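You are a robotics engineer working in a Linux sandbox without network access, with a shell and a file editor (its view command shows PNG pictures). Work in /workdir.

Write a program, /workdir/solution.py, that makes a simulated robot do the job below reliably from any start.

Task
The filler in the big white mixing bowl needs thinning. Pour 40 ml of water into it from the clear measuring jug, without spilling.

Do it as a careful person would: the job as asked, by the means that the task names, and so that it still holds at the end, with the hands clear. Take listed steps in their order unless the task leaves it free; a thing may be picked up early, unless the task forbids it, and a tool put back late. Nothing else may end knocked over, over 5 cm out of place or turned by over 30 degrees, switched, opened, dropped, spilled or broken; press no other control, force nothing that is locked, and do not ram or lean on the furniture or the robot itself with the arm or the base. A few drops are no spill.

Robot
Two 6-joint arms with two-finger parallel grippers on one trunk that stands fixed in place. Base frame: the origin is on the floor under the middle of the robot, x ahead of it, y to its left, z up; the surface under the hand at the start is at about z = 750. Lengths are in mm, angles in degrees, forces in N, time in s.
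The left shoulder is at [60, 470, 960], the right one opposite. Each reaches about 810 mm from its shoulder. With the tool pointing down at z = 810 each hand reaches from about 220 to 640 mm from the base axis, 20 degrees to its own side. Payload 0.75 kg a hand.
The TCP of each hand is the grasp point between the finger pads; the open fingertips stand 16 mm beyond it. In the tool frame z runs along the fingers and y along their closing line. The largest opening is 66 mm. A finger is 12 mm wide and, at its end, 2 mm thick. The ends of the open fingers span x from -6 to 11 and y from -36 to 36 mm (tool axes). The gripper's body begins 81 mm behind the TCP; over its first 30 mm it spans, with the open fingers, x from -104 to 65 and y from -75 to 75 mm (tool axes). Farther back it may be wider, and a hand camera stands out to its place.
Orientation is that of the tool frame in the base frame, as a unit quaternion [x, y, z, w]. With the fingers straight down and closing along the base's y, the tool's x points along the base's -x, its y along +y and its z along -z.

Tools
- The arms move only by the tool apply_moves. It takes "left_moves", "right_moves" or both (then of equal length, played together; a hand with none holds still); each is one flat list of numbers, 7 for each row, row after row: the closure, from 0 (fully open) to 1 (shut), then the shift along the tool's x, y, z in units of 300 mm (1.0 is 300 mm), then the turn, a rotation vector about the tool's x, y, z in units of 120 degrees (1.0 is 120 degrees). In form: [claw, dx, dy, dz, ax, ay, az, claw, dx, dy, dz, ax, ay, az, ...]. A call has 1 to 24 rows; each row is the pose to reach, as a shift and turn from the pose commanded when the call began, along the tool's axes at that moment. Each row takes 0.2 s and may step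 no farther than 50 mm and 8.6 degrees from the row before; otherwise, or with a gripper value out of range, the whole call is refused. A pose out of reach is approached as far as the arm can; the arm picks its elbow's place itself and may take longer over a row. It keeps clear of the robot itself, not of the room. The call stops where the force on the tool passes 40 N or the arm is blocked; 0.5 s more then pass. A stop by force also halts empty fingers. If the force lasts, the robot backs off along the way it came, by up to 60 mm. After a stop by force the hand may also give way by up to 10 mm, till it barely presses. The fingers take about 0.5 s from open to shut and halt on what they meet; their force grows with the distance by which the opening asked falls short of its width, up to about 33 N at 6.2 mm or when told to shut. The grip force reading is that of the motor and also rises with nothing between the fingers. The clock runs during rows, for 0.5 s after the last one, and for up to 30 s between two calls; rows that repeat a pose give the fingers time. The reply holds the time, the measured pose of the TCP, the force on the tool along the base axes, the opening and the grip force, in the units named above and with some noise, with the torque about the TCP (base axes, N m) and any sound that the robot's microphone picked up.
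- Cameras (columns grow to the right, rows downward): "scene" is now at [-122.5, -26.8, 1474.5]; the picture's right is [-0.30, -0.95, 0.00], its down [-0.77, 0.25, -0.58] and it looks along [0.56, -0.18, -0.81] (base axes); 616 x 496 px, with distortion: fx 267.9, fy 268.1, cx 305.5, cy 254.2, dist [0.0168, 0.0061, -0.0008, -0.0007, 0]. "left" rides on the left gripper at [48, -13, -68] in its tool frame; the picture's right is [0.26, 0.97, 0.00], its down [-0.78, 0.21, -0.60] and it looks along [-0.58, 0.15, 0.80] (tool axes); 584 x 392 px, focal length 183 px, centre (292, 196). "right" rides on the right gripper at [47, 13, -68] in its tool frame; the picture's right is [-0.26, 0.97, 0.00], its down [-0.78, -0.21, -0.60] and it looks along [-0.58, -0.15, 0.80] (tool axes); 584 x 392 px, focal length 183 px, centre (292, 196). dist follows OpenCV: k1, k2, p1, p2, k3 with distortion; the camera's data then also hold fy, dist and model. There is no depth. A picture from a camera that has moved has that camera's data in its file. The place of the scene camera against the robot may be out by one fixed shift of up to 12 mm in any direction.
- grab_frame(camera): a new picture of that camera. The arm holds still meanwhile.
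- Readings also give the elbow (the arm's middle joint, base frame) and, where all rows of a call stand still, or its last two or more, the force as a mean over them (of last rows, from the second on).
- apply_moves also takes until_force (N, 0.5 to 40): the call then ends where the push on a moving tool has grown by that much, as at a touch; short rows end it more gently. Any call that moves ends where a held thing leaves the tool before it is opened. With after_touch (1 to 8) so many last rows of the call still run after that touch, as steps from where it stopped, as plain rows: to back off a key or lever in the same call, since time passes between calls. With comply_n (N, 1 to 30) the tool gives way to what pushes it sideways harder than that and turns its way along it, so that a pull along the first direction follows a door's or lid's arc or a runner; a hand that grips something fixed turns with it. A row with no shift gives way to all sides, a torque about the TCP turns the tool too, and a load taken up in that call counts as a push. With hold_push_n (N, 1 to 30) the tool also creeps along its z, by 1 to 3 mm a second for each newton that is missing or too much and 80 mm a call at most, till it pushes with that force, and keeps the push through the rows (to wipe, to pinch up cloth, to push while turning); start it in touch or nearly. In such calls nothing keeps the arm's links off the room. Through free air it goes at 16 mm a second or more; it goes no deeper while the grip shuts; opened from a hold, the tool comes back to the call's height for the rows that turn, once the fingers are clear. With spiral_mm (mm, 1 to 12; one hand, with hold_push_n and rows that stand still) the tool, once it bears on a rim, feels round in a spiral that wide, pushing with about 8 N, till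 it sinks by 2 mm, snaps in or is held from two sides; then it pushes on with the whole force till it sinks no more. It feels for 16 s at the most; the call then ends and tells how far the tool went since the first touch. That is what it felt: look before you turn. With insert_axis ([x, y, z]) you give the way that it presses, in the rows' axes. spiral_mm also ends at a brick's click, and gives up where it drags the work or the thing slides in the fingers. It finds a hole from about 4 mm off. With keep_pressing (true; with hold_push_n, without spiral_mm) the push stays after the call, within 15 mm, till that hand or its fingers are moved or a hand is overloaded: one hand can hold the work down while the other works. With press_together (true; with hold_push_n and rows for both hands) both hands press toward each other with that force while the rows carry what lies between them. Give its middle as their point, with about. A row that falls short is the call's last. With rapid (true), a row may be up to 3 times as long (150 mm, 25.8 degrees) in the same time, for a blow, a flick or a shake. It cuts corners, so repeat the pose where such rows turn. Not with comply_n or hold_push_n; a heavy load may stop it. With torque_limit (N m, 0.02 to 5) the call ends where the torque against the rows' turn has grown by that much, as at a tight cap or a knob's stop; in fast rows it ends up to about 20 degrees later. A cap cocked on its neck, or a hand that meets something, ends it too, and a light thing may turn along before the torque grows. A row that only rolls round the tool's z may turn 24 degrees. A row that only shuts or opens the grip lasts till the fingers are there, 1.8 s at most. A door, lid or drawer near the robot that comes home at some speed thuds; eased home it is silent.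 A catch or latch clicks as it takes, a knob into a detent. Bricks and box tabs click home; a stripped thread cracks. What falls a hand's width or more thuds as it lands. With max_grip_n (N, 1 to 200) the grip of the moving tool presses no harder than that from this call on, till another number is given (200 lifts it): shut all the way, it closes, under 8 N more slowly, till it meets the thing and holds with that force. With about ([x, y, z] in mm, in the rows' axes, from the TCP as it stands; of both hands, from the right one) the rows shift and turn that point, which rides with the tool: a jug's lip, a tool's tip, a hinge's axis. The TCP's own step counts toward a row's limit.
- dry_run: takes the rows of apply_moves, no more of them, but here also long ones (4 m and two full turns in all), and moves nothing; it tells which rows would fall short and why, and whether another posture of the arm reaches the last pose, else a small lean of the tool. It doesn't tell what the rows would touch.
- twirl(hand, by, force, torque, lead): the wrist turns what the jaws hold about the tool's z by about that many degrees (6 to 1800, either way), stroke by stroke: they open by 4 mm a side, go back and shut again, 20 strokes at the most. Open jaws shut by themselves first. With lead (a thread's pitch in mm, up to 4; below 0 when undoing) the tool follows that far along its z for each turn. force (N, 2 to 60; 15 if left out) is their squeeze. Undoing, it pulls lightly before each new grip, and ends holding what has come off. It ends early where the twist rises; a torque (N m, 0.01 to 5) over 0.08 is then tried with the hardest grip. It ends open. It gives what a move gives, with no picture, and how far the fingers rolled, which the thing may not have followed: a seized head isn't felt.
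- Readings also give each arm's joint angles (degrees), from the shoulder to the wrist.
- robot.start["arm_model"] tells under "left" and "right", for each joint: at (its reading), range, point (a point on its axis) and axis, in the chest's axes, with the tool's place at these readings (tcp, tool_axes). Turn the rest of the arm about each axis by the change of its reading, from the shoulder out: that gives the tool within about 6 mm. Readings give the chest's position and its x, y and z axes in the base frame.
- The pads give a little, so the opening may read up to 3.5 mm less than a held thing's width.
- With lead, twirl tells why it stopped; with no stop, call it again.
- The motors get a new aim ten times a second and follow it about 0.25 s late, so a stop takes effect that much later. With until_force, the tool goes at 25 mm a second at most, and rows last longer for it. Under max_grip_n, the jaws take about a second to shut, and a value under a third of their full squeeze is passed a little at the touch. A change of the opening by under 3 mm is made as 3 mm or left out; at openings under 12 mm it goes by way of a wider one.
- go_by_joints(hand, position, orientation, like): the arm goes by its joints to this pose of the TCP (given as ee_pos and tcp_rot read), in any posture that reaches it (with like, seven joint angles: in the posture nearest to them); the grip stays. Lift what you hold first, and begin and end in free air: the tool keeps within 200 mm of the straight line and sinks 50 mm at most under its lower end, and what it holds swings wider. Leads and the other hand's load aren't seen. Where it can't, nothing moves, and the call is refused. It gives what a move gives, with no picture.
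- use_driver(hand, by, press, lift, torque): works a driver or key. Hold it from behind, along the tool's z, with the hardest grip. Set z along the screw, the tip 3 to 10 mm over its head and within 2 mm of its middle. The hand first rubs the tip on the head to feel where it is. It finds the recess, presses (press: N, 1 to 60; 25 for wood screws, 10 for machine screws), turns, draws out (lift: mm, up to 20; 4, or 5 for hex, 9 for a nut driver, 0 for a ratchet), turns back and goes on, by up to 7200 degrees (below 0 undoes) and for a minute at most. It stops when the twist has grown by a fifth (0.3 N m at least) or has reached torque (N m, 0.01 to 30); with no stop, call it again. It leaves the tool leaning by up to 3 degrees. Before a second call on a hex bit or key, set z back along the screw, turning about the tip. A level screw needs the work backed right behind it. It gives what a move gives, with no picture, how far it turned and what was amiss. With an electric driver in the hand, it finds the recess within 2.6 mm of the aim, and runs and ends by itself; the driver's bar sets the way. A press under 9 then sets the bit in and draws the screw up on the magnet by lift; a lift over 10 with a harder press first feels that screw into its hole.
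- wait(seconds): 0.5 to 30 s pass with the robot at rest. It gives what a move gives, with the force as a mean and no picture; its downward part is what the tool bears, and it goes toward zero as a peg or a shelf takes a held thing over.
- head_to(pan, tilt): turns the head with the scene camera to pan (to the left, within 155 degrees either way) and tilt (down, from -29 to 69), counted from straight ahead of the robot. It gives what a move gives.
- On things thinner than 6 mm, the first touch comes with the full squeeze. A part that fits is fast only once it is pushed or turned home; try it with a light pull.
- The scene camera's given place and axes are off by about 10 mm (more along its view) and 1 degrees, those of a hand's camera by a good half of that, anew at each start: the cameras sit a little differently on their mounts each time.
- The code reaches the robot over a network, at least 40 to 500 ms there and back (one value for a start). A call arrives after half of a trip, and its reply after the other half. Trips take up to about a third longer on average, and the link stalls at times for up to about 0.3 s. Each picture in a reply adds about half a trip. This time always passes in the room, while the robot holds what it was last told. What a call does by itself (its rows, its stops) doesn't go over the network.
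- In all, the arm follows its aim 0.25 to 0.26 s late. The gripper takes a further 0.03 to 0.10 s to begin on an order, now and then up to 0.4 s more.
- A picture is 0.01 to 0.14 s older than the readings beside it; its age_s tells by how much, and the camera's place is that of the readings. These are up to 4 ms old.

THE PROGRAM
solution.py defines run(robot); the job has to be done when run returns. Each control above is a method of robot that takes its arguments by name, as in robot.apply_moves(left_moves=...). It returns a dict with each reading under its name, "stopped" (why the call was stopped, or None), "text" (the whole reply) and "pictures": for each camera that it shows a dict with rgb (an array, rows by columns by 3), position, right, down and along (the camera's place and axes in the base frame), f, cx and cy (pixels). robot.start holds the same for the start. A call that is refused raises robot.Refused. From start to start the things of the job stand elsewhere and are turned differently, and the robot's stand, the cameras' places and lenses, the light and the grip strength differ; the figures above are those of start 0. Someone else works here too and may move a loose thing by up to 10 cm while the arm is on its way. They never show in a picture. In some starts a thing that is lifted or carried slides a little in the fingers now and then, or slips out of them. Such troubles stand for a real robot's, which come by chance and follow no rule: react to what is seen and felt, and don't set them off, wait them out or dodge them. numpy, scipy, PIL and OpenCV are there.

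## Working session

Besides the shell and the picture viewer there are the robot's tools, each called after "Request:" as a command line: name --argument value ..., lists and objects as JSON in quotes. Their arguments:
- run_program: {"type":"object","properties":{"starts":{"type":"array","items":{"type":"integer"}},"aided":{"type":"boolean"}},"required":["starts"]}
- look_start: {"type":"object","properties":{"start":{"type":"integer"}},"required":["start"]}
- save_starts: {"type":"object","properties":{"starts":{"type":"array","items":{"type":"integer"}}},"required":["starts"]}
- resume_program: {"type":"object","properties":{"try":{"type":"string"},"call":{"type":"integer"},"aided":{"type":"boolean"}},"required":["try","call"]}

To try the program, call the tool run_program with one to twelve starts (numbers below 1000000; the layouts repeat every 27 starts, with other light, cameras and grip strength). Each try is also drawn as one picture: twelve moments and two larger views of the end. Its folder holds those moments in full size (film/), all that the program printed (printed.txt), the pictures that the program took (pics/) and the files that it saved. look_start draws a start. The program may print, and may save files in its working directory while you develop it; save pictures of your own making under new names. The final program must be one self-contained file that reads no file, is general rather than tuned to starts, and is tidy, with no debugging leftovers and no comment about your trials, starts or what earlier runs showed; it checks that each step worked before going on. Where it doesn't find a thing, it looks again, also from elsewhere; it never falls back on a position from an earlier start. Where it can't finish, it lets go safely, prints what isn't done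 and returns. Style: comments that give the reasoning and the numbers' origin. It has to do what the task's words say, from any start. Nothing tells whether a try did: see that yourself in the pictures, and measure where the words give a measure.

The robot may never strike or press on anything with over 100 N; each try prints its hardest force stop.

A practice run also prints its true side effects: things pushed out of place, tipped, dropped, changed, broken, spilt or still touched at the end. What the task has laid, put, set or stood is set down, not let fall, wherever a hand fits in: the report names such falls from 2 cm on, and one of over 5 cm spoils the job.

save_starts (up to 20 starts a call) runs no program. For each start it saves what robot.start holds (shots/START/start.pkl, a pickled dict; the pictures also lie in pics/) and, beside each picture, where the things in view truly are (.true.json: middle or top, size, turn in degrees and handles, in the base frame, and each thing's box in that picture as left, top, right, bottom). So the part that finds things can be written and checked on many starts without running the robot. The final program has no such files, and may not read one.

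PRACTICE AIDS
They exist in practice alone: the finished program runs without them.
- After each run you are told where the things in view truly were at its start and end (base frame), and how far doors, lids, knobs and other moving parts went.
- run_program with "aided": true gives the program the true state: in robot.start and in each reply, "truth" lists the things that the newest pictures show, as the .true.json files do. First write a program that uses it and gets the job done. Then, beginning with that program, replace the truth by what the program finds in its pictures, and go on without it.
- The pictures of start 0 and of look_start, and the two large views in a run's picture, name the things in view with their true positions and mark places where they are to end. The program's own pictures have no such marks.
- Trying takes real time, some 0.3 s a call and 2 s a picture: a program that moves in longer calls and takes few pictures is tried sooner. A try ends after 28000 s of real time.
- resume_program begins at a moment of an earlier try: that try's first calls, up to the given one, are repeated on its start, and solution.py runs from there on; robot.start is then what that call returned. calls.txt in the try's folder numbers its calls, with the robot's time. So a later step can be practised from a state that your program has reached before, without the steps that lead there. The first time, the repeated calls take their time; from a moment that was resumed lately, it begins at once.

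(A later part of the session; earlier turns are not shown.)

```bash
cd /workdir && wc -l dev/vis.py dev/job.py dev/debug.py dev/x7.py dev/pl.py && cat dev/vis.py
```

```text
  398 dev/vis.py
  494 dev/job.py
   34 dev/debug.py
   29 dev/x7.py
   33 dev/pl.py
  988 total
from contextlib import suppress

import cv2
import numpy as np
from scipy.spatial.transform import Rotation

cv2.setNumThreads(1)

UP = np.array([0.0, 0.0, 1.0])
TABLE = 750.0


def unit(v):
    v = np.asarray(v, float)
    return v / np.linalg.norm(v, axis=-1, keepdims=True)


def level_dir(degrees):
    a = np.radians(degrees)
    return np.stack([np.cos(a), np.sin(a), 0 * a], -1)


def heading(v):
    return np.degrees(np.arctan2(v[1], v[0]))


def turn(vector):
    """Rotation matrix (or matrices) of a rotation vector in degrees."""
    return Rotation.from_rotvec(vector, degrees=True).as_matrix()


def turn_vector(matrix):
    return Rotation.from_matrix(matrix).as_rotvec(degrees=True)


def smooth(image, sigma):
    return cv2.GaussianBlur(image, (0, 0), sigma) if sigma else image


def sample(image, uv):
    return cv2.remap(image, uv.astype(np.float32), None, cv2.INTER_LINEAR, borderValue=0)


def coarseness(blur):
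    return 4 if blur >= 4 else 2 if blur >= 2 else 1


# name: (channel, slope per pixel that counts half, does the sign matter)
CUES = {"finger": ("plain", 0.03, True), "dark": ("table", 0.012, True), "line": ("light", 0.015, False),
        "blue": ("blue", 0.005, True), "bright": ("light", 0.015, True), "tint": ("blue", 0.005, False), "red": ("red", 0.05, True)}


class Picture:
    def __init__(self, data, gap=5):
        left, _, right = np.linalg.svd([data["right"], data["down"], data["along"]])
        self.axes = left @ right
        self.eye = np.array(data["position"], float)
        self.focal = np.array([data["f"], data.get("fy", data["f"])])
        self.centre = np.array([data["cx"], data["cy"]]) - 0.5
        self.dist = data.get("dist", [0, 0])[:2]
        self.rgb = data["rgb"]
        red, green, blue = cv2.split(np.log(smooth(data["rgb"].astype(np.float32), 0.7) + 10))
        light = (red + green + blue) / 3
        disc = cv2.getStructuringElement(cv2.MORPH_ELLIPSE, (gap, gap))
        table = cv2.morphologyEx(light, cv2.MORPH_CLOSE, disc)
        redness = red - green
        self.lit = cv2.erode((table > np.percentile(table, 92) - 0.75).astype(np.float32), np.ones((gap, gap)))
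        self.channels = {"plain": np.exp(light - np.percentile(light, 92)), "light": light, "table": table, "blue": smooth(green - blue, 0.7),
                         "red": smooth(redness, 0.4) - cv2.morphologyEx(smooth(redness, 1.0), cv2.MORPH_OPEN, np.ones((7, 7)))}
        self.maps = {}

    def project(self, points):
        local = (points - self.eye) @ self.axes.T
        xy = local[..., :2] / np.maximum(local[..., 2:], 5)
        if any(self.dist):
            r2 = np.minimum((xy ** 2).sum(-1, keepdims=True), 3)
            xy = xy * (1 + self.dist[0] * r2 + self.dist[1] * r2 ** 2)
        return xy * self.focal + self.centre

    def slope(self, cue):
        if cue not in self.maps:
            channel = self.channels[CUES[cue][0]]
            if cue == "red":
                self.maps[cue] = channel - smooth(channel, 3)
            else:
                slope = np.dstack([cv2.Scharr(channel, -1, 1, 0), cv2.Scharr(channel, -1, 0, 1)]) / 32
                self.maps[cue] = slope * self.lit[..., None] if cue == "dark" else slope
        return self.maps[cue]

    def harmonics(self, cue, blur):
        if (cue, blur) not in self.maps:
            _, half, signed = CUES[cue]
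            if blur:
                scale = 1 / coarseness(blur)
                maps = [(k, smooth(cv2.resize(m, None, fx=scale, fy=scale, interpolation=cv2.INTER_AREA), blur * scale) * max(1, blur))
                        for k, m in self.harmonics(cue, 0)]
            elif cue == "red":
                red = self.channels["red"].clip(0) ** 2
                red = red / (cv2.dilate(red, np.ones((3, 3))) + half ** 2)
                maps = [(0, np.dstack([red - smooth(red, 8), 0 * red]))]
            else:
                slope = self.slope(cue)
                size = np.hypot(slope[..., 0], slope[..., 1])
                angle = np.arctan2(slope[..., 1], slope[..., 0])
                strength = size ** 2 / (cv2.dilate(size, np.ones((3, 3))) ** 2 + half ** 2)
                maps = [(k, np.dstack([np.cos(k * angle), np.sin(k * angle)]) * (w * strength)[..., None])
                        for k, w in zip((1, 3, 5) if signed else (2, 4, 6), (0.45, 0.35, 0.2))]
            self.maps[cue, blur] = maps
        return self.maps[cue, blur]


class Outline:
    """Short strokes: where they are, how they run, and what should be seen there."""

    def __init__(self):
        self.points, self.runs = np.zeros((0, 3)), np.zeros((0, 3))
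        self.cues, self.parts, self.weights = np.zeros(0, "U8"), np.zeros(0, "U8"), np.zeros(0)

    def add(self, part, line, cue, weight=1.0):
        line = np.asarray(line, float)
        n = len(line) - 1
        self.points = np.vstack([self.points, (line[1:] + line[:-1]) / 2])
        self.runs = np.vstack([self.runs, np.diff(line, axis=0)])
        self.cues = np.append(self.cues, [cue] * n)
        self.parts = np.append(self.parts, [part] * n)
        self.weights = np.append(self.weights, np.full(n, weight))


def normals(picture, model, state, outline):
    """Picture places of the strokes, and their unit normals toward the brighter (bluer) side."""
    uv = picture.project(model.place(state[None], outline, outline.points))[0]
    ahead = picture.project(model.place(state[None], outline, outline.points + 0.1 * outline.runs))[0]
    run = unit(ahead - uv + 1e-9)
    return uv, np.column_stack([-run[:, 1], run[:, 0]])


def support(picture, model, states, outline, blur, normal):
    """How well each stroke is borne out (-1 to 1), for each state."""
    uv = (picture.project(model.place(states, outline, outline.points)) + 0.5) / coarseness(blur) - 0.5
    angle = np.arctan2(normal[..., 1], normal[..., 0])
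    result = np.zeros(uv.shape[:2])
    for cue in set(outline.cues):
        own = outline.cues == cue
        for k, image in picture.harmonics(cue, blur):
            value = sample(image, uv[:, own])
            result[:, own] += value[..., 0] * np.cos(k * angle[..., own]) + value[..., 1] * np.sin(k * angle[..., own])
    return result


def score(picture, model, state, blur=0.7):
    outline = model.outline(picture, state)
    found = support(picture, model, state[None], outline, blur, normals(picture, model, state, outline)[1])[0]
    return float(found @ outline.weights), {str(part): round(float(found[outline.parts == part].mean()),2) for part in sorted(set(outline.parts))}


def search(picture, model, state, spread, rng, blurs=(4, 4, 4, 3, 3, 2, 2, 2, 1.3, 1.3, 1.3, 0.7, 0.7, 0.7), count=500):
    """Cross-entropy search: draw states, keep the best, draw again around those, on ever sharper maps."""
    weight = np.linalg.inv(model.prior)
    for blur in blurs:
        outline = model.outline(picture, state)
        states = rng.multivariate_normal(state, spread, count, method="cholesky")
        away = states - model.expected
        scores = support(picture, model, states, outline, blur, normals(picture, model, state, outline)[1]) @ outline.weights
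        scores -= 0.5 * ((away @ weight) * away).sum(1)
        best = states[np.argsort(-scores)[:count // 12]]
        spread = 0.3 * spread + 0.7 * (best - state).T @ (best - state) / len(best)
        state = best.mean(0)
    return state


def edge_offsets(picture, outline, uv, normal, reach):
    """Distance along each stroke's normal to the nearest fitting edge, and how clear that edge is (0 to 1)."""
    steps = np.arange(-3 * reach, 3 * reach + 0.1, 0.2)
    run = np.column_stack([normal[:, 1], -normal[:, 0]])
    offset, clear = np.zeros(len(uv)), np.zeros(len(uv))
    for cue in set(outline.cues):
        own = outline.cues == cue
        _, half, signed = CUES[cue]
        places = uv[own, None] + steps[:, None] * normal[own, None]
        value = np.mean([sample(picture.slope(cue), places + s * run[own, None]) for s in (-1.5, 0, 1.5)], 0)
        if cue != "red":
            across = (value * normal[own, None]).sum(-1)
            value = (across if signed else np.abs(across)) * across ** 2 / ((value ** 2).sum(-1) + 1e-12)
        strength = value.clip(0) / (np.abs(value) + half)
        peak = (value[:, 1:-1] > value[:, :-2]) & (value[:, 1:-1] >= value[:, 2:])
        merit = peak * strength[:, 1:-1] * np.exp(-0.5 * (steps[1:-1] / reach) ** 2)
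        row, best = np.arange(own.sum()), merit.argmax(1) + 1
        before, at, after = (value[row, best + k] for k in (-1, 0, 1))
        offset[own] = steps[best] + 0.1 * (after - before) / np.maximum(2 * at - before - after, 1e-9)
        clear[own] = (merit.max(1) > 0) * strength[row, best] ** 2
    return offset * (clear > 0), clear


def refine(picture, model, state, reaches=(2, 1.5, 1.2, 1, 1, 1)):
    """Robust least squares on the strokes' distances to the edges; gives the state and its covariance."""
    weight = np.linalg.inv(model.prior)
    nudge = 0.01 * np.sqrt(np.diag(model.prior))
    for reach in reaches:
        outline = model.outline(picture, state)
        uv, normal = normals(picture, model, state, outline)
        offset, clear = edge_offsets(picture, outline, uv, normal, reach)
        moved = picture.project(model.place(state + np.diag(nudge), outline, outline.points))
        jacobian = ((moved - uv) * normal).sum(-1).T / nudge
        change = np.zeros(len(state))
        for _ in range(4):
            miss = offset - jacobian @ change
            trust = outline.weights * clear / (1 + (miss / (0.5 * reach)) ** 2) ** 2 / 0.6 ** 2
            information = jacobian.T @ (trust[:, None] * jacobian) + weight
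            change = np.linalg.solve(information, jacobian.T @ (trust * offset) - weight @ (state - model.expected))
        state = state + change
    return state, np.linalg.inv(information)


# Outline of one open fingertip as the hand camera sees it, in the tool frame; the other is its mirror image.
FINGERTIP = np.array([(13.3, 44.6, -8), (9, 33, 15.6), (-1.5, 33, 15.6), (-8.5, 34.6, -8)])


class Fingers:
    """State: how far the camera truly sits from its stated place (3, camera axes) and how it is turned (3)."""

    def __init__(self, picture, tcp, tool, opening=66.0):
        self.picture, self.tcp, self.tool, self.opening = picture, tcp, tool, opening
        self.expected = np.zeros(6)
        self.prior = np.diag([4, 4, 9, 0.5, 0.5, 0.5]) ** 2

    def outline(self, picture, state):
        outline = Outline()
        for corners in (FINGERTIP.copy(), FINGERTIP[::-1] * [1, -1, 1]):
            corners[:, 1] -= np.sign(corners[:, 1]) * (66 - self.opening) / 2
            for start, end, pieces in zip(corners, corners[1:], (12, 4, 12)):
                outline.add("finger", np.linspace(start, end, pieces + 1) @ self.tool.T + self.tcp, "finger")
        return outline

    def place(self, states, outline, points):
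        eye, axes = self.picture.eye, self.picture.axes
        local = (points - eye) @ axes.T - states[:, None, :3]
        return local @ turn(states[:, 3:]) @ axes + eye


SH = dict(r0=49.35, r1=59.2, wall=2.15, floor=4.0, rb=47.3, rc=48.6, zc=0.4, sp=10.5, spw=24.5, a0=66.3, a1=83.9, b1=75.8,
          z1=20.5, z2=36.4, z3=51.9, z4=66.7, z5=80.8, z6=94.5, z7=107.7, z8=120.6, ha=5.6, hb=11.5, hp=2.55,
          hx0=-60., hz0=130.4, hx1=-72., hz1=130.8, hx2=-81.5, hz2=130., hx3=-91.5, hz3=123.5, hx4=-95., hz4=113., hx5=-94.3, hz5=100., hx6=-91.4, hz6=32., tail=25.3)
HEIGHT = 145.0
PIVOT = np.array([0, 0, 60.0])


def radius(z):
    return SH["r0"] + (SH["r1"] - SH["r0"]) * z / HEIGHT


def on_wall(angle, z, inset=0.0):
    angle, z = np.broadcast_arrays(angle, z)
    return level_dir(angle) * (radius(z) - inset)[:, None] + z[:, None] * UP


def spout(angle):
    w = np.clip(1 - np.abs((angle + 180) % 360 - 180) / SH["spw"], 0, 1)
    return SH["sp"] * w * w * (3 - 2 * w)


def resample(corners, pieces):
    corners = np.asarray(corners, float)
    return np.vstack([np.linspace(a, b, n, endpoint=False) for a, b, n in zip(corners, corners[1:], pieces)] + [corners[-1:]])


class Jug:
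    """State: place of PIVOT (3), turn from the expected axes (3), water level on the axis, its slope in degrees (2)."""

    def __init__(self, picture, base, axes, level, spread, looks, camera_turn=0.0):
        self.axes, self.looks = axes, looks
        self.expected = np.r_[base + axes @ PIVOT, 0, 0, 0, level, 0, 0]
        lever = np.zeros((9, 3))
        lever[:3] = np.cross(np.eye(3), self.expected[:3] - picture.eye).T * np.radians(1)
        lever[3:6] = np.eye(3)
        self.prior = np.diag(spread) ** 2 + camera_turn ** 2 * lever @ lever.T

    def pose(self, state):
        axes = turn(state[3:6]) @ self.axes
        return state[:3] - axes @ PIVOT, axes

    def place(self, states, outline, points):
        afloat = np.char.startswith(outline.parts, "water")
        local = np.repeat((points - PIVOT)[None], len(states), 0)
        local[:, afloat, 2] += states[:, 6:7] + np.tan(np.radians(states[:, 7:9])) @ points[afloat, :2].T
        return local @ (turn(states[:, 3:6]) @ self.axes).transpose(0, 2, 1) + states[:, None, :3]

    def outline(self, picture, state):
        base, axes = self.pose(state)
        eye = (picture.eye - base) @ axes
        facing = heading(eye)
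        half = np.degrees(np.arccos(np.clip(radius(eye[2]) / np.hypot(*eye[:2]), -0.9, 0.95)))
        near = facing + np.linspace(-half, half, 25)
        far = facing + np.linspace(half, 360 - half, 31)
        whole = np.r_[near, far[1:]]
        z = np.linspace(4, 140, 21)
        surface = state[6] + radius(state[6]) * level_dir(whole)[:, :2] @ np.tan(np.radians(state[7:9]))
        water = on_wall(whole, surface, SH["wall"]) * [1, 1, 0]
        rim = on_wall(whole, HEIGHT, -spout(whole))
        lines = {"side": [on_wall(facing + half, z), on_wall(facing - half, z[::-1])],
                 "water1": [water[:25]], "water2": [water[24:]],
                 "floor": [level_dir(near) * SH["rb"] + SH["floor"] * UP],
                 "base": [level_dir(near) * SH["rc"] + SH["zc"] * UP],
                 "rim1": [rim[:25][::-1]], "rim2": [rim[24:]]}
        beak = np.linspace(-24, 24, 9)
        lines["spout"] = [on_wall(beak, HEIGHT, -spout(beak))]
        path = resample([(SH[f"hx{i}"], 0, SH[f"hz{i}"]) for i in range(7)], (2, 2, 2, 2, 2, 10))
        run = unit(np.gradient(path, axis=0))
        out = np.cross(run, [0, 1, 0])
        side = unit(np.cross(run, eye - path))
        u, v, p = SH["ha"] * (side * out).sum(1), SH["hb"] * side[:, 1], SH["hp"]
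        q = p / (p - 1)
        size = (np.abs(u) ** q + np.abs(v) ** q) ** (1 / q)
        bulge = (SH["ha"] * np.sign(u) * np.abs(u / size) ** (q - 1))[:, None] * out
        bulge[:, 1] += SH["hb"] * np.sign(v) * np.abs(v / size) ** (q - 1)
        tip = path[-1] + run[-1] * (SH["hz6"] - SH["tail"])
        lines["handle"] = [path + bulge, (path - bulge)[::-1],
                           [path[-1] + bulge[-1], tip + 0.6 * bulge[-1], tip - 0.6 * bulge[-1], path[-1] - bulge[-1]]]
        marks = [SH[f"z{i}"] for i in range(1, 9)]
        lines["ticks"] = [on_wall(np.linspace(SH["a0"], SH["a1" if i % 2 else "b1"], 7 if i % 2 else 4), z) for i, z in enumerate(marks)]
        lines["figures"] = [on_wall(np.linspace(88, 104, 5), z) for z in marks[1::2]]
        outline = Outline()
        for part, cue, weight in self.looks:
            for line in lines[part]:
                outline.add(part, line, cue, weight)
        return outline


ABOVE = [("side", "dark", 1), ("water1", "dark", 0.7), ("water2", "dark", 1), ("base", "dark", 1), ("rim1", "dark", 0.5), ("rim2", "dark", 0.5)]
FACING = [("handle", "dark", 1), ("handle", "line", 0.5), ("spout", "line", 1), ("ticks", "red", 1), ("figures", "red", 2)]


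def calibrated(data, mount):
    picture = Picture(data)
    picture.eye = picture.eye + mount[:3] @ picture.axes
    picture.axes = turn(mount[3:]).T @ picture.axes
    return picture


BESIDE = [("side", "dark", 1), ("water1", "line", 0.5), ("water2", "line", 0.5), ("water1", "blue", 0.5), ("floor", "line", 0.5),
          ("handle", "dark", 1.5), ("handle", "line", 1), ("ticks", "red", 0.5), ("figures", "red", 0.5)]
HELD = [("side", "dark", 0.5), ("water1", "blue", 1), ("water2", "blue", 0.7), ("water2", "line", 0.3), ("floor", "line", 0.5), ("floor", "tint", 0.5),
        ("ticks", "red", 1)]


class Bowl:
    """State: the middle of the rim (3)."""

    def __init__(self, middle, spread):
        self.expected = np.array(middle, float)
        self.prior = np.diag(spread) ** 2

    def outline(self, picture, state):
        ring = level_dir(np.linspace(0, 360, 49))
        outline = Outline()
        for cue in ("bright", "blue"):
            outline.add("outer", BW[0] * ring[::-1] - BW[2] * UP, cue)
            outline.add("inner", BW[1] * ring, cue)
        return outline

    def place(self, states, outline, points):
        return points + states[:, None]


BW = [122.5, 107., 1.]


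def scan(picture, standing, middle, reach, tile=60, blur=1.3):
    """Places on the table around middle, best first, where the model standing(place) fits the picture."""
    def square(half, step):
        ticks = np.arange(-half, half + 1, step)
        return np.stack(np.meshgrid(ticks, ticks), -1).reshape(-1, 2)

    found, grid = [], square(tile / 2, 4)
    for place in middle[:2] + square(reach, tile):
        model = standing(place)
        outline = model.outline(picture, model.expected)
        states = np.tile(model.expected, (len(grid), 1))
        states[:, :2] += grid
        scores = support(picture, model, states, outline, blur, normals(picture, model, model.expected, outline)[1]) @ outline.weights
        found.append((scores.max(), tuple(states[scores.argmax(), :2])))
    return [(merit, np.array(place)) for merit, place in sorted(found, reverse=True)]


class Fit:
    """The best of a few searches for a model in a picture."""

    def __init__(self, picture, model, rng, widest=8, tries=2):
        blurs = [b for b in (8, 8, 6, 6, 4, 4, 4, 3, 3, 2, 2, 2, 1.3, 1.3, 1.3, 0.7, 0.7) if b <= widest]
        self.model, self.merit = model, -np.inf
        for _ in range(tries):
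            state, spread = refine(picture, model, search(picture, model, model.expected, model.prior, rng, blurs))
            merit, parts = score(picture, model, state)
            if merit > self.merit:
                self.state, self.spread, self.merit, self.parts = state, spread, merit, parts

    @property
    def pose(self):
        return self.model.pose(self.state)
```

```bash
cd /workdir && cat dev/job.py
```

```text
WRIST = 199.8
SHOULDER = {"left": np.array([60.0, 470.0, 960.0]), "right": np.array([60.0, -470.0, 960.0])}
CAMERA = {"left": np.array([47.5, -12.7, -67.3]), "right": np.array([47.5, 12.6, -68.2])}
PARK = {"left": np.array([330.0, 380.0, 1090.0]), "right": np.array([330.0, -420.0, 1090.0])}
DOWN = np.diag([-1.0, 1.0, -1.0])
BAR = np.array([-93.5, 0.0, 86.0])
PLATFORM = 180.0, 833.0
UNDERSIDE = np.array([(68, -8, -80), (68, 34, -80), (38, -25, -140), (38, 25, -140), (38, -25, -182), (38, 25, -182), (28, 0, -230)])
FLAT, SLOPING, STEEP = (8, 86, 19), (18, 90, 11), (28, 103, 13)
LIP = np.array([69.5, 0.0, 145.0])
RIM = 831.0
GRIPPED = 1, 14
AMOUNT, NEAR = 40.0, 3.5


class Trouble(Exception):
    """A step did not work."""


class Blocked(Trouble):
    """A move was stopped."""


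def frame(z, x):
    z = unit(z)
    x = unit(x - z * (x @ z))
    return np.column_stack([x, np.cross(z, x), z])


def wrist(tcp, tool):
    return tcp - WRIST * tool[:, 2]


def jug_axes(spout, tilt=0.0):
    return turn(spout * UP) @ turn([0, tilt, 0])


def lean(axes):
    return np.degrees(np.arccos(np.clip(axes[2, 2], -1, 1)))


class Arm:
    def __init__(self, robot, side):
        self.robot, self.side, self.shoulder = robot, side, SHOULDER[side]
        self.claw, self.holds = 0.0, False
        self.note(robot.start)
        self.let_be()

    def note(self, reply):
        self.tcp = np.array(reply[self.side + "_ee_pos"], float)
        self.tool = Rotation.from_quat(reply[self.side + "_tcp_rot"]).as_matrix()
        self.opening = reply[self.side + "_gripper_width"]
        self.time = reply["time"]

    def let_be(self):
        self.aim_tcp, self.aim_tool = self.tcp, self.tool
        self.droop, self.twist = np.zeros(3), np.eye(3)

    def rest(self, seconds):
        self.note(self.robot.wait(seconds=seconds))

    def play(self, poses, **options):
        for first in range(0, len(poses), 24):
            rows = []
            for tcp, tool in poses[first:first + 24]:
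                rows += [self.claw, *(tcp - self.aim_tcp) @ self.aim_tool / 300, *turn_vector(self.aim_tool.T @ tool) / 120]
            reply = self.robot.apply_moves(**{self.side + "_moves": [float(v) for v in rows]}, **options)
            self.note(reply)
            self.aim_tcp, self.aim_tool = tcp, tool
            if reply["stopped"]:
                self.let_be()
            if self.holds and (self.opening < GRIPPED[0] or "left the tool" in (reply["stopped"] or "")):
                self.holds = False
                raise Trouble("the jug slipped out of the fingers")
            if reply["stopped"]:
                raise Blocked(f"the {self.side} arm was stopped ({reply['stopped']})")

    def glide(self, centre, tool, step, swing, hold=1, **options):
        start, change = wrist(self.aim_tcp, self.aim_tool), turn_vector(tool @ self.aim_tool.T)
        count = int(max(np.linalg.norm(centre - start) / step, np.linalg.norm(change) / swing)) + 1
        poses = []
        for part in np.linspace(0, 1, count + 1)[1:]:
            axes = turn(part * change) @ self.aim_tool
            poses.append((start + part * (centre - start) + WRIST * axes[:, 2], axes))
        self.play(poses + poses[-1:] * hold, **options)

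    def go(self, tcp, tool, step=15, swing=3, rounds=2, within=4):
        centre = wrist(tcp, tool)
        try:
            self.glide(centre + self.droop, self.twist @ tool, step, swing)
        except Blocked:
            self.glide(centre, tool, step / 3, swing / 3)
        for _ in range(rounds):
            if np.linalg.norm(tcp - self.tcp) < within and np.linalg.norm(turn_vector(tool @ self.tool.T)) < within / 4:
                break
            self.droop = self.droop + 0.8 * (centre - wrist(self.tcp, self.tool))
            self.twist = turn(0.8 * turn_vector(tool @ self.tool.T)) @ self.twist
            self.go(tcp, tool, 5, 1, rounds=0)

    def set_jaws(self, opening):
        self.claw = 1 - opening / 66
        self.play([(self.aim_tcp, self.aim_tool)] * 3)

    def drawn_in(self, tcp, tool, reach=535):
        """The pose, shifted level toward the shoulder as far as is needed to keep the wrist within reach."""
        out = wrist(tcp, tool) - self.shoulder
        excess = np.hypot(*out[:2]) - np.sqrt(reach ** 2 - out[2] ** 2)
        return tcp - max(excess, 0) * level_dir(heading(out)), tool

    def reach(self, tcp, tool):
        return np.linalg.norm(wrist(tcp, tool) - self.shoulder)

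    def viewpoint(self, target, bearing, elevation, distance, skew=0):
        away = turn(bearing * UP) @ turn([0, -elevation, 0])[:, 0]
        tool = turn(-skew * UP) @ frame(-away, -UP) @ turn([0, 17, 0])
        return target + distance * away - tool @ CAMERA[self.side], tool

    def look_from(self, tcp, tool):
        self.go(*self.drawn_in(tcp, tool, 555), step=30, swing=6, rounds=0)

    def park(self):
        self.go(PARK[self.side], DOWN, step=30, swing=6, rounds=0)


GAUGE = [("side", "dark", 1), ("water1", "blue", 1), ("water1", "line", 0.5), ("water2", "blue", 0.5), ("water2", "line", 0.5), ("floor", "line", 0.5), ("floor", "tint", 0.5),
         ("base", "dark", 0.5), ("handle", "dark", 1), ("handle", "line", 0.5), ("ticks", "red", 0.7), ("figures", "red", 0.7)]
VIEWS = ((-4, 38, 270), (-18, 36, 214), (-18, 31, 207), (-4, 29, 205), (10, 31, 207), (6, 37, 215))
TICKS = 76


def volume(level):
    low, high = 47.84 + 10.03 * 3.67 / 145, 47.84 + 10.03 * level / 145
    return np.pi * (high ** 3 - low ** 3) / (3 * 10.03 / 145) / 1000


def capacity(tilt):
    z = np.linspace(3.67, 145, 200)
    r = 47.84 + 10.03 * z / 145
    c = np.clip(((z - 145) / np.tan(np.radians(tilt))[:, None] + 67) / r, -1, 1)
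    return (r * r * (np.arccos(c) - c * np.sqrt(1 - c * c))).mean(1) * (145 - 3.67) / 1000


TILTS = np.arange(85, 5, -0.25)
CAPACITY = capacity(TILTS)


def brim_tilt(water):
    return np.interp(water, CAPACITY, TILTS)


def planned_grip(side, kind):
    pitch, height, depth = kind
    axes = frame(np.array([0, side * np.cos(np.radians(pitch)), -np.sin(np.radians(pitch))]), -UP)
    return np.array([BAR[0], 0, height]) + depth * axes[:, 2], axes


def hand_pose(grip, base, axes, back=0.0):
    tool = axes @ grip[1]
    return base + axes @ grip[0] - back * tool[:, 2], tool


def clears_platform(tcp, tool):
    points = tcp + UNDERSIDE @ tool.T
    return np.all((points[:, 0] > PLATFORM[0] + 15) | (points[:, 2] > PLATFORM[1] + 5))


class Job:
    def __init__(self, robot):
        self.robot, self.rng = robot, np.random.default_rng(0)
        self.left, self.right = Arm(robot, "left"), Arm(robot, "right")
        self.mount, self.level, self.origin = None, 32.0, None
        self.poured, self.dipped, self.near_jug = 0.0, False, False

    def picture(self, camera):
        data = self.robot.grab_frame(camera=camera)["pictures"][camera]
        if camera != "right":
            return Picture(data, gap=3 if camera == "scene" else 5)
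        if self.mount is None:
            picture, arm = Picture(data), self.right
            self.mount = Fit(picture, Fingers(picture, arm.tcp, arm.tool, arm.opening), self.rng).state
        return calibrated(data, self.mount)

    def spot_bowl(self, picture, middle, reach):
        place = scan(picture, lambda place: Bowl([*place, RIM], [5, 5, 1]), middle, reach)[0][1]
        start = np.r_[place, RIM]
        model = Bowl(start, np.full(3, 4.0))
        model.prior += np.outer(start - picture.eye, start - picture.eye) * 0.04 ** 2
        return Fit(picture, model, self.rng, widest=2)

    def survey(self, pan):
        self.left.park()
        self.right.park()
        self.robot.head_to(pan=pan, tilt=50)
        picture = self.room = self.picture("scene")
        seen = self.spot_bowl(picture, np.array([600.0, -80.0]), 300)
        if seen.merit < 40:
            return []
        self.bowl = seen.state
        places = []
        for _, place in scan(picture, lambda place: Jug(picture, np.r_[place, TABLE], np.eye(3), 35, np.ones(9), ABOVE), np.array([400.0, -50.0]), 300):
            if 220 < place[0] < 620 and all(np.linalg.norm(place - other) > 130 for other in places + [self.bowl[:2]]):
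                places.append(place)
        picture.maps.clear()
        return places[:2]

    def overview(self, place, bearings):
        self.right.claw = 0.0
        for bearing in bearings:
            self.right.look_from(*self.right.viewpoint(np.r_[place[:2], TABLE + 70], bearing, 55, 290))
            picture = self.picture("right")
            guess = scan(picture, lambda place: Jug(picture, np.r_[place, TABLE], np.eye(3), self.level, np.ones(9), ABOVE), place, 120, blur=3)[0][1]
            body = Fit(picture, Jug(picture, np.r_[guess, TABLE], np.eye(3), self.level, [8, 8, 5, .3, .3, .1, 8, .05, .05], ABOVE, 2.0), self.rng, widest=6)
            if body.merit < 30:
                continue
            place, axes = body.model.pose(body.state)
            spread, angles = [2, 2, 2, .3, .3, 3, 2, .05, .05], np.arange(0, 360, 3)
            turned = [Jug(picture, place, axes @ jug_axes(a), body.state[6], spread, FACING) for a in angles]
            merits = np.array([score(picture, model, model.expected)[0] for model in turned])
            best = merits.argmax()
            if merits[best] < max(merits[np.abs(wrapped(angles - angles[best])) > 25].max() + 4, 10):
                continue
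            seen = Fit(picture, Jug(picture, place, turned[best].axes, body.state[6], spread, ABOVE + FACING, 0.5), self.rng, widest=3)
            base, axes = seen.model.pose(seen.state)
            self.place, self.spout = np.r_[base[:2], TABLE], heading(axes[:, 0])
            if self.origin is None:
                self.origin, self.level = self.place, seen.state[6]
            return True
        return False

    def locate(self):
        if self.origin is not None and self.overview(self.place, (285, 245, 205)):
            return
        for pan in (-4, -25, 15):
            if any(self.overview(place, (200, 240, 280)) for place in self.survey(pan)):
                return
        raise Trouble("the bowl and the standing jug were not found")

    def gauge_view(self, base, spout, aside, elevation, distance):
        return self.left.viewpoint(base + 33 * UP, spout + TICKS + aside, elevation, distance, 32)

    def suits(self, place, spout, slack):
        return (abs(spout - 40) < 24 and place[0] > 334 - slack
                and self.right.reach(*hand_pose(planned_grip(1, FLAT), place, jug_axes(spout))) < 490 + slack
                and self.left.reach(*self.gauge_view(place, spout, *VIEWS[2])) < 545 + slack)

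    def plan_stand(self, grip):
        def darkest(place):
            ring = self.room.project(place + 75 * level_dir(np.arange(0, 360, 10)))
            return np.percentile(sample(self.room.channels["table"], ring[None]), 8)

        steps = [np.array([x, y, 0]) for x in range(-200, 201, 20) for y in range(-200, 201, 20)]
        bare = np.percentile(self.room.channels["table"], 92) - 0.5
        for place in self.origin + sorted(steps, key=np.linalg.norm):
            if np.linalg.norm((place - self.bowl)[:2]) > 260 and darkest(place) > bare:
                for spout in (40, 32):
                    tcp, tool = hand_pose(grip, place, jug_axes(spout))
                    withdrawn = tcp - 55 * level_dir(heading(tool[:, 2])), tool
                    clear = np.linalg.norm((wrist(*hand_pose(planned_grip(1, FLAT), place, jug_axes(spout), 55)) - self.bowl)[:2]) > 175
                    if clear and self.suits(place, spout, 0) and self.right.reach(tcp, tool) < 510 and clears_platform(*withdrawn):
                        return place, spout
        raise Trouble("there is no free place within reach to stand the jug")

    def gauge(self):
        base, axes, level = self.place, jug_axes(self.spout), self.level
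        spread, wobble, levels = [14, 14, 12, .3, .3, 4, 4, .05, .05], 3.0, []
        self.left.claw = 0.9
        for view in VIEWS:
            self.left.look_from(*self.gauge_view(base, self.spout, *view))
            picture = self.picture("left")
            seen = Fit(picture, Jug(picture, base, axes, level, spread, GAUGE, wobble), self.rng, tries=2 if levels else 5)
            if seen.merit > 35:
                base, axes = seen.model.pose(seen.state)
                levels.append(seen.state[6])
                spread, wobble, level = [4, 4, 4, .5, .5, 1.5, 2, .05, .05], 1.0, np.median(levels)
            elif not levels:
                break
        self.left.look_from(*self.gauge_view(base, self.spout, -10, 45, 330))
        self.left.park()
        agreed = [other for other in levels if abs(other - level) < 0.6]
        if len(agreed) >= 4:
            self.level = np.mean(agreed)
            return volume(self.level)

    def measure(self):
        for _ in range(5):
            self.locate()
            if not self.suits(self.place, self.spout, 45):
                axes = jug_axes(self.spout)
                self.handle(1 if axes[:, 1] @ (self.place + axes @ BAR - self.right.shoulder) > 0 else -1)
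            elif water := self.gauge():
                return water
        raise Trouble("the water in the jug could not be measured")

    def handle(self, side, work=None):
        axes = jug_axes(self.spout)
        kind = next((kind for kind in ([FLAT] if work else []) + [SLOPING] if clears_platform(*hand_pose(planned_grip(side, kind), self.place, axes, 10))), STEEP)
        self.stand = self.plan_stand(planned_grip(side, SLOPING if kind is STEEP else kind))
        try:
            self.take(side, kind)
            if work:
                work()
        except Trouble as trouble:
            print(f"Starting over, since {trouble}.")
        self.put_away()

    def spot_beside(self, picture, base, axes, spread, wobble, tries):
        return Fit(picture, Jug(picture, base, axes, self.level, [spread] * 3 + [.4, .4, min(spread / 3, 3), 2, .05, .05], BESIDE, wobble), self.rng, tries=tries)

    def line_up(self, grip):
        arm, base, axes = self.right, self.place, jug_axes(self.spout)
        for _ in range(3):
            arm.go(*hand_pose(grip, base, axes, 125), step=14, swing=4, rounds=1, within=12)
            picture = self.picture("right")
            seen = self.spot_beside(picture, base, axes, 10, 2.5, 3)
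            for _ in range(3):
                if seen.merit < 38:
                    wide = self.spot_beside(picture, base, axes, 25, 4, 3)
                    seen = max(seen, wide, self.spot_beside(picture, *wide.pose, 6, 2, 2), key=lambda fit: fit.merit)
            if seen.merit < 24:
                break
            shift, (base, axes) = np.linalg.norm(seen.pose[0] - base), seen.pose
            if seen.merit > 35 or shift < 15:
                for _ in range(3):
                    arm.go(*hand_pose(grip, base, axes, 55), step=14, swing=4, rounds=3, within=3)
                    seen = self.spot_beside(self.picture("right"), base, axes, 3, 0.7, 2)
                    base, axes = seen.pose
                    if seen.merit < 15 or np.linalg.norm(hand_pose(grip, base, axes, 55)[0] - arm.tcp) < 5:
                        break
                if seen.merit > 15:
                    return base, axes
                break
        raise Trouble("the jug's handle is not where it was seen")

    def take(self, side, kind):
        arm, entry, grip = self.right, planned_grip(side, STEEP), planned_grip(side, kind)
        arm.claw = 1 - 30 / 66
        tcp, tool = hand_pose(entry, self.place + 110 * UP, jug_axes(self.spout), 90)
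        arm.go(*arm.drawn_in(tcp, tool @ turn([0, 35, 0]), 550), step=25, swing=6, rounds=0)
        self.near_jug = True
        base, axes = self.line_up(entry)
        arm.go(*hand_pose(entry, base, axes, 22), step=8, rounds=0)
        arm.go(*hand_pose(grip, base, axes, 12), step=8, swing=2.5, rounds=2, within=4)
        for deeper in (0, 5):
            arm.go(*hand_pose(grip, base, axes, -deeper), step=5, rounds=2, within=2.5)
            arm.set_jaws(0)
            if arm.opening < 5.3 or kind is not FLAT or deeper:
                break
            arm.set_jaws(20)
        if not GRIPPED[0] < arm.opening < GRIPPED[1]:
            raise Trouble("the fingers did not shut on the handle")
        arm.holds, self.side, self.home = True, side, (base, axes)
        self.grip = (arm.tcp - base) @ axes, axes.T @ arm.tool
        self.carry(base + 30 * UP, axes, step=6, rounds=0)
        arm.go(*self.aloft(base, axes), step=15, rounds=0)

    def jug(self):
        axes = self.right.tool @ self.grip[1].T
        return self.right.tcp - axes @ self.grip[0], axes

    def carry(self, base, axes, **pace):
        self.right.go(*self.right.drawn_in(*hand_pose(self.grip, base, axes), 560), **pace)

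    def aloft(self, base, axes):
        return self.right.drawn_in(*hand_pose(self.grip, base + 180 * UP, axes))

    def swing_over(self, *there):
        """Where the hand must pass from one side of the forearm to the other, it does so high and far out."""
        arm = self.right
        outward = [(wrist(*pose) - arm.shoulder) * [1, 1, 0] for pose in ((arm.tcp, arm.tool), there)]
        if np.cross(outward[0], arm.tool[:, 2])[2] * np.cross(outward[1], there[1][:, 2])[2] < 0:
            bearing = heading(outward[0] + outward[1])
            tool = jug_axes(bearing - 90 * self.side) @ self.grip[1]
            arm.go(arm.shoulder + 450 * level_dir(bearing) + 245 * UP + WRIST * tool[:, 2], tool, step=20, swing=4, rounds=0)
        arm.go(*there, step=20, swing=4, rounds=0)

    def put_down(self):
        arm, (base, axes), (place, spout) = self.right, self.home, self.stand
        if self.tilt() > 25:
            arm.go(*self.pour_pose(12, 80), swing=4, rounds=0)
        grip_height = hand_pose(self.grip, base, axes)[0][2]
        axes = turn((spout - heading(axes[:, 0])) * UP) @ axes
        hanging = axes @ turn([0, -3, 0])
        base = np.r_[place[:2], base[2]] + (axes - hanging) @ BAR
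        self.swing_over(*self.aloft(base, hanging))
        self.carry(base + 75 * UP, hanging, rounds=1, within=8)
        self.carry(base + 45 * UP, hanging, step=10, rounds=0)
        self.place = place
        for _ in range(4):
            height = arm.tcp[2]
            with suppress(Blocked):
                arm.glide(wrist(arm.aim_tcp, arm.aim_tool) - (height - grip_height + 30) * UP, arm.aim_tool, 5, 3, 0, until_force=7)
            if arm.tcp[2] < grip_height + 8 or arm.tcp[2] > height - 3:
                break
        self.touched(arm.tcp[2] - grip_height)
        arm.holds = False

    def touched(self, height):
        pass

    def put_away(self):
        arm = self.right
        for _ in range(3):
            if arm.holds:
                with suppress(Trouble):
                    self.put_down()
        if arm.holds:
            raise Trouble("the jug could not be set down")
        if self.near_jug:
            arm.set_jaws(30)
            away = -level_dir(heading(arm.tool[:, 2]))
            arm.go(arm.tcp + 55 * away + 5 * UP, arm.tool, step=10, rounds=0)
            arm.go(*arm.drawn_in(arm.tcp + 10 * away + 125 * UP, arm.tool), step=25, rounds=0)
            self.near_jug = False

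    def pour_pose(self, tilt, rise=0.0):
        """The wrist stays where it brings the lip over the bowl at 65 degrees."""
        arm = self.right
        spout = heading(self.bowl - arm.shoulder) - 70
        axes = jug_axes(spout, 65)
        lip = np.r_[self.bowl[:2], RIM + 115 + rise] - 12 * level_dir(spout)
        tool = jug_axes(spout, tilt) @ self.grip[1]
        centre = wrist(*hand_pose(self.grip, lip - axes @ LIP, axes))
        return arm.drawn_in(centre + WRIST * tool[:, 2], tool, np.clip(np.linalg.norm(centre - arm.shoulder) - 40, 535, 570))

    def tilt(self):
        return lean(self.jug()[1])

    def tip(self, angles):
        arm, axis = self.right, self.jug()[1][:, 1]
        tools = [turn(angle * axis) @ arm.aim_tool for angle in angles]
        arm.play([(wrist(arm.aim_tcp, arm.aim_tool) + WRIST * tool[:, 2], tool) for tool in tools])

    def over_bowl(self, tilt):
        arm = self.right
        self.swing_over(*self.pour_pose(15, 80))
        for _ in range(3):
            arm.go(*self.pour_pose(tilt, 95), rounds=1, within=12)
            seen = self.spot_bowl(self.picture("scene"), self.bowl, 120)
            if seen.merit < 35:
                break
            if np.linalg.norm((seen.state - self.bowl)[:2]) < 25:
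                return
            self.bowl = seen.state
        raise Trouble("the bowl is not where it was seen")

    def pour(self, water):
        arm, brim = self.right, brim_tilt(water)
        self.over_bowl(brim - 29)
        self.frames = []
        for step in range(5):
            arm.go(*self.pour_pose(brim - 27 + 2 * step, 80 - 20 * step), step=10, swing=1, rounds=0)
            self.snap()
        for short in (12, 8.5, 5, 2):
            missing = brim - short - self.lead(water) - self.tilt()
            if missing > 1:
                self.tip([*ramp(0, missing, 0.8), missing])
                self.snap()
        base, axes = self.jug()
        if np.linalg.norm((base + axes @ LIP - self.bowl)[:2]) > 70:
            raise Trouble("the spout does not reach far enough over the bowl")
        peak = brim + self.excess() - self.lead(water) - self.tilt()
        self.dipped = True
        self.tip([*ramp(0, peak, 1), *[peak] * 3, *ramp(peak, -6, 1.5)])
        self.after(peak)

    def do(self):
        water = self.measure()
        for _ in range(ROUNDS):
            self.dipped = False
            self.handle(1, lambda: self.pour(water))
            before, water = water, self.measure()
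            if self.dipped:
                self.poured += before - water
            if self.poured > AMOUNT - NEAR:
                return
        raise Trouble("too many dips fell short")

    def finish(self):
        self.put_away()
        self.left.park()
        self.right.park()


ROUNDS = 8


def ramp(start, end, step):
    return np.linspace(start, end, int(abs(end - start) / step) + 2)[1:]


def wrapped(degrees):
    return (degrees + 180) % 360 - 180
```

```bash
cd /workdir && cat dev/debug.py dev/x7.py dev/pl.py dev/ser.py
```

```text
import pickle, sys, traceback, time
T0 = time.time(); LIMIT = 1700
np.set_printoptions(precision=1, suppress=True, linewidth=200)
LOG = {"pics": [], "calls": [], "fits": [], "notes": [], "real": []}
class Spy:
    def __init__(s, robot): s.robot = robot; s.start = robot.start; s.Refused = robot.Refused; s.last = robot.start
    def __getattr__(s, name):
        def call(**kw):
            if time.time() - T0 > LIMIT: raise RuntimeError('practice time limit')
            t0 = time.time(); r = getattr(s.robot, name)(**kw); LOG['real'].append(time.time() - t0)
            if name == "grab_frame":
                c = kw["camera"]; d = dict(r["pictures"][c]); d["rgb"] = cv2.imencode(".png", d["rgb"])[1]
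                LOG["pics"].append((c, d, dict(s.last, truth=r.get("truth"), call=len(LOG["calls"]))))
            else:
                s.last = {k: v for k, v in r.items() if k not in ("pictures", "truth")}
            LOG["calls"].append((name, sys._getframe(1).f_code.co_name, {k: v for k, v in r.items() if k not in ("pictures", "truth")}))
            return r
        return call
_init = Fit.__init__
def _fit(s, picture, model, *a, **k):
    _init(s, picture, model, *a, **k)
    d = dict(kind=type(model).__name__, where=sys._getframe(1).f_code.co_name, pic=len(LOG["pics"]) - 1, eye=picture.eye.copy(), cam=picture.axes.copy(), state=s.state, spread=s.spread, merit=s.merit, parts=s.parts,
             model={k: v for k, v in vars(model).items() if k != "picture"})
    LOG["fits"].append(d)
Fit.__init__ = _fit
def note(*a): LOG["notes"].append((len(LOG["calls"]), len(LOG["pics"]), a))
def logged(f):
    def run(robot):
        try: f(Spy(robot))
        except Exception: print([(f.name, f.lineno) for f in traceback.extract_tb(sys.exc_info()[2])][1:], repr(sys.exc_info()[1])[:150])
        finally: pickle.dump(LOG, open("log.pkl", "wb"))
    return run

def true_tilt():
    j = [t for t in LOG["pics"][-1][2]["truth"] or [] if "jug" in t["name"]]
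    return j[0].get("tilt", 0) if j else np.nan
def touched(self, height):
    self.picture("right"); note("touch", height)
def snap(self):
    self.picture("right"); self.frames.append((len(LOG["pics"]) - 1, true_tilt() - self.tilt(), self.right.opening))
def lead(self, water): return np.nanmean([f[1] for f in self.frames[-6:] if abs(f[2] - self.frames[-1][2]) < 0.25])
def excess(self):
    want = AMOUNT - self.poured; want = 0.8 * want if want > 12 else want
    self.over = np.interp(want, [1, 2.7, 6.6, 24, 31, 40], [2, 2.7, 3.5, 5, 5.6, 6.5]) - 0.5 + self.dice.normal(0, 0.3)
    return self.over
def after(self, peak):
    frames = list(self.frames); self.snap()
    note("dip", self.over, peak, self.lead(0), frames, self.frames[-1], self.right.opening)
_take, _gauge, _stand = Job.take, Job.gauge, Job.plan_stand
def take(self, side, kind):
    _take(self, side, kind); note("grip", side, self.right.opening, *self.grip, self.home, kind)
def gauge(self):
    water = _gauge(self); note("level", water, self.level); NOISY and print("water", water and round(water, 1), "at", round(self.left.time)); return water
def plan_stand(self, side):
    stand = _stand(self, side); note("stand", *stand); return stand
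for f in (touched, snap, lead, excess, after, take, gauge, plan_stand): setattr(Job, f.__name__, f)
ROUNDS = 3; NOISY = True
def experiment(robot):
    job = Job(robot); job.dice = np.random.default_rng(int(robot.start["pictures"]["scene"]["rgb"].sum() % 100000))
    job.do(); job.finish()
run = logged(experiment)
exec(open('dev/ser.py').read())
def straight_edges(pic):
    light=pic.channels["light"]; low,high=np.percentile(light,[1,99.5])
    image=np.clip((light-low)/(high-low)*255,0,255).astype(np.uint8)
    ends=cv2.createLineSegmentDetector(scale=1.0,quant=1.0).detect(image)[0].reshape(-1,2,2)
    length=np.linalg.norm(ends[:,1]-ends[:,0],axis=1); ends,length=ends[length>14],length[length>14]
    rays=np.dstack([(ends-pic.centre)/pic.focal,np.ones((len(ends),2))])@pic.axes
    rays=unit(rays); return unit(np.cross(rays[:,0],rays[:,1])),unit(rays.sum(1)),length,ends
def plumb(edges,reach=8,start=np.zeros(2),step=0.25,tol=0.6):
    n,mid,length=[np.concatenate(x) for x in list(zip(*edges))[:3]]
    across=np.hypot(mid[:,0],mid[:,1]); keep=(across>0.5)&(np.abs(n[:,2])/across<np.radians(14))
    n,across,length=n[keep],across[keep],length[keep]
    g=np.arange(-reach,reach+.01,step); G=np.stack(np.meshgrid(g,g),-1).reshape(-1,2)+start
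    miss=(G@n[:,:2].T+np.degrees(n[:,2]))/across; sig=np.hypot(tol*.5,12/length)
    votes=(np.exp(-.5*(miss/sig)**2)*np.minimum(length,60)).sum(1)-0.5*((G-start)**2).sum(1)*len(edges)
    v=G[votes.argmax()]
    for _ in range(8):
        miss=(n[:,:2]@v+np.degrees(n[:,2]))/across; w=1/(sig*across)**2/(1+(miss/sig/1.5)**2)**2
        A=n[:,:2].T@(w[:,None]*n[:,:2])+np.eye(2)/9; v=np.linalg.solve(A,-n[:,:2].T@(w*np.degrees(n[:,2]))+start/9)
    return v,np.linalg.inv(A),votes.max()/len(edges),keep,np.abs(miss)<1.5*sig
if __name__=='__main__':
    S=series(F31); ims=[]
    for s in S:
        pics=[calibrated(f['data'],s['mount']) for f in s['frames']]; E=[straight_edges(p) for p in pics]
        v,C,votes,_,_=plumb(E); ax=s['frames'][-1]['axes']; B=np.array([unit(np.cross(ax[:,1],UP))[:2],unit(ax[:2,1])])
        each=np.array([B@plumb([e],2,v)[0] for e in E])
        print(s['name'],B@v,np.sqrt(np.diag(B@C@B.T))*10,round(votes),each[:,0],each[:,1],'true-read',np.mean([f['true']-f['read'] for f in s['frames']]).round(1))
        if s is S[0] or s is S[5] or s is S[7]:
          for j in (1,8):
            _,_,_,keep,good=plumb([E[j]],2,v); im=cv2.cvtColor(pics[j].rgb,cv2.COLOR_RGB2BGR).copy()
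            for e,g in zip(E[j][3][keep],good): cv2.line(im,tuple(e[0].round().astype(int)),tuple(e[1].round().astype(int)),(0,255,0) if g else (0,0,255),1)
            ims.append(im)
    show(ims[::2]+ims[1::2],n=3)
exec(open('dev/an.py').read())
def series(runs):
    out=[]
    for run in runs:
        L=getlog(run); mount=[f for f in L['fits'] if f['kind']=='Fingers'][0]['state']
        for c,p,a in L['notes']:
            if a[0]!='dip': continue
            g=[b for cc,pp,b in L['notes'] if b[0]=='grip' and pp<=p][-1]
            V=[b[1] for cc,pp,b in L['notes'] if b[0]=='level' and pp<=p and b[1]][-1]
            nxt=[b[1] for cc,pp,b in L['notes'] if b[0]=='level' and pp>p and b[1]]
            fr=[]
            for k in [f[0] for f in a[4]]:
                i=L['pics'][k][2]; P,R=tool(i); axes=R@g[4].T; base=P-axes@g[3]
                fr.append(dict(k=k,data=pdata(L,k),base=base,axes=axes,tcp=P,tool=R,true=truth(i)['tilt'] if truth(i) else np.nan,read=lean(axes),info=i,opening=i['right_gripper_width']))
            out.append(dict(name=f'{run[:3]}_{run[9:]}:{fr[0]["k"]}',frames=fr,mount=mount,V=V,got=V-nxt[0] if nxt else None,peak=a[2],grip=(g[3],g[4]),kind=g[6] if len(g)>6 else None))
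    return out
F31=[f'031_start{s}' for s in (227,242,134,216,303,307,314)]
F29=[f'029_start{s}' for s in (134,216,227,242,307,314,4)]
F27=[p.split('/')[1] for p in sorted(glob.glob('runs/027_*/log.pkl'))]
```

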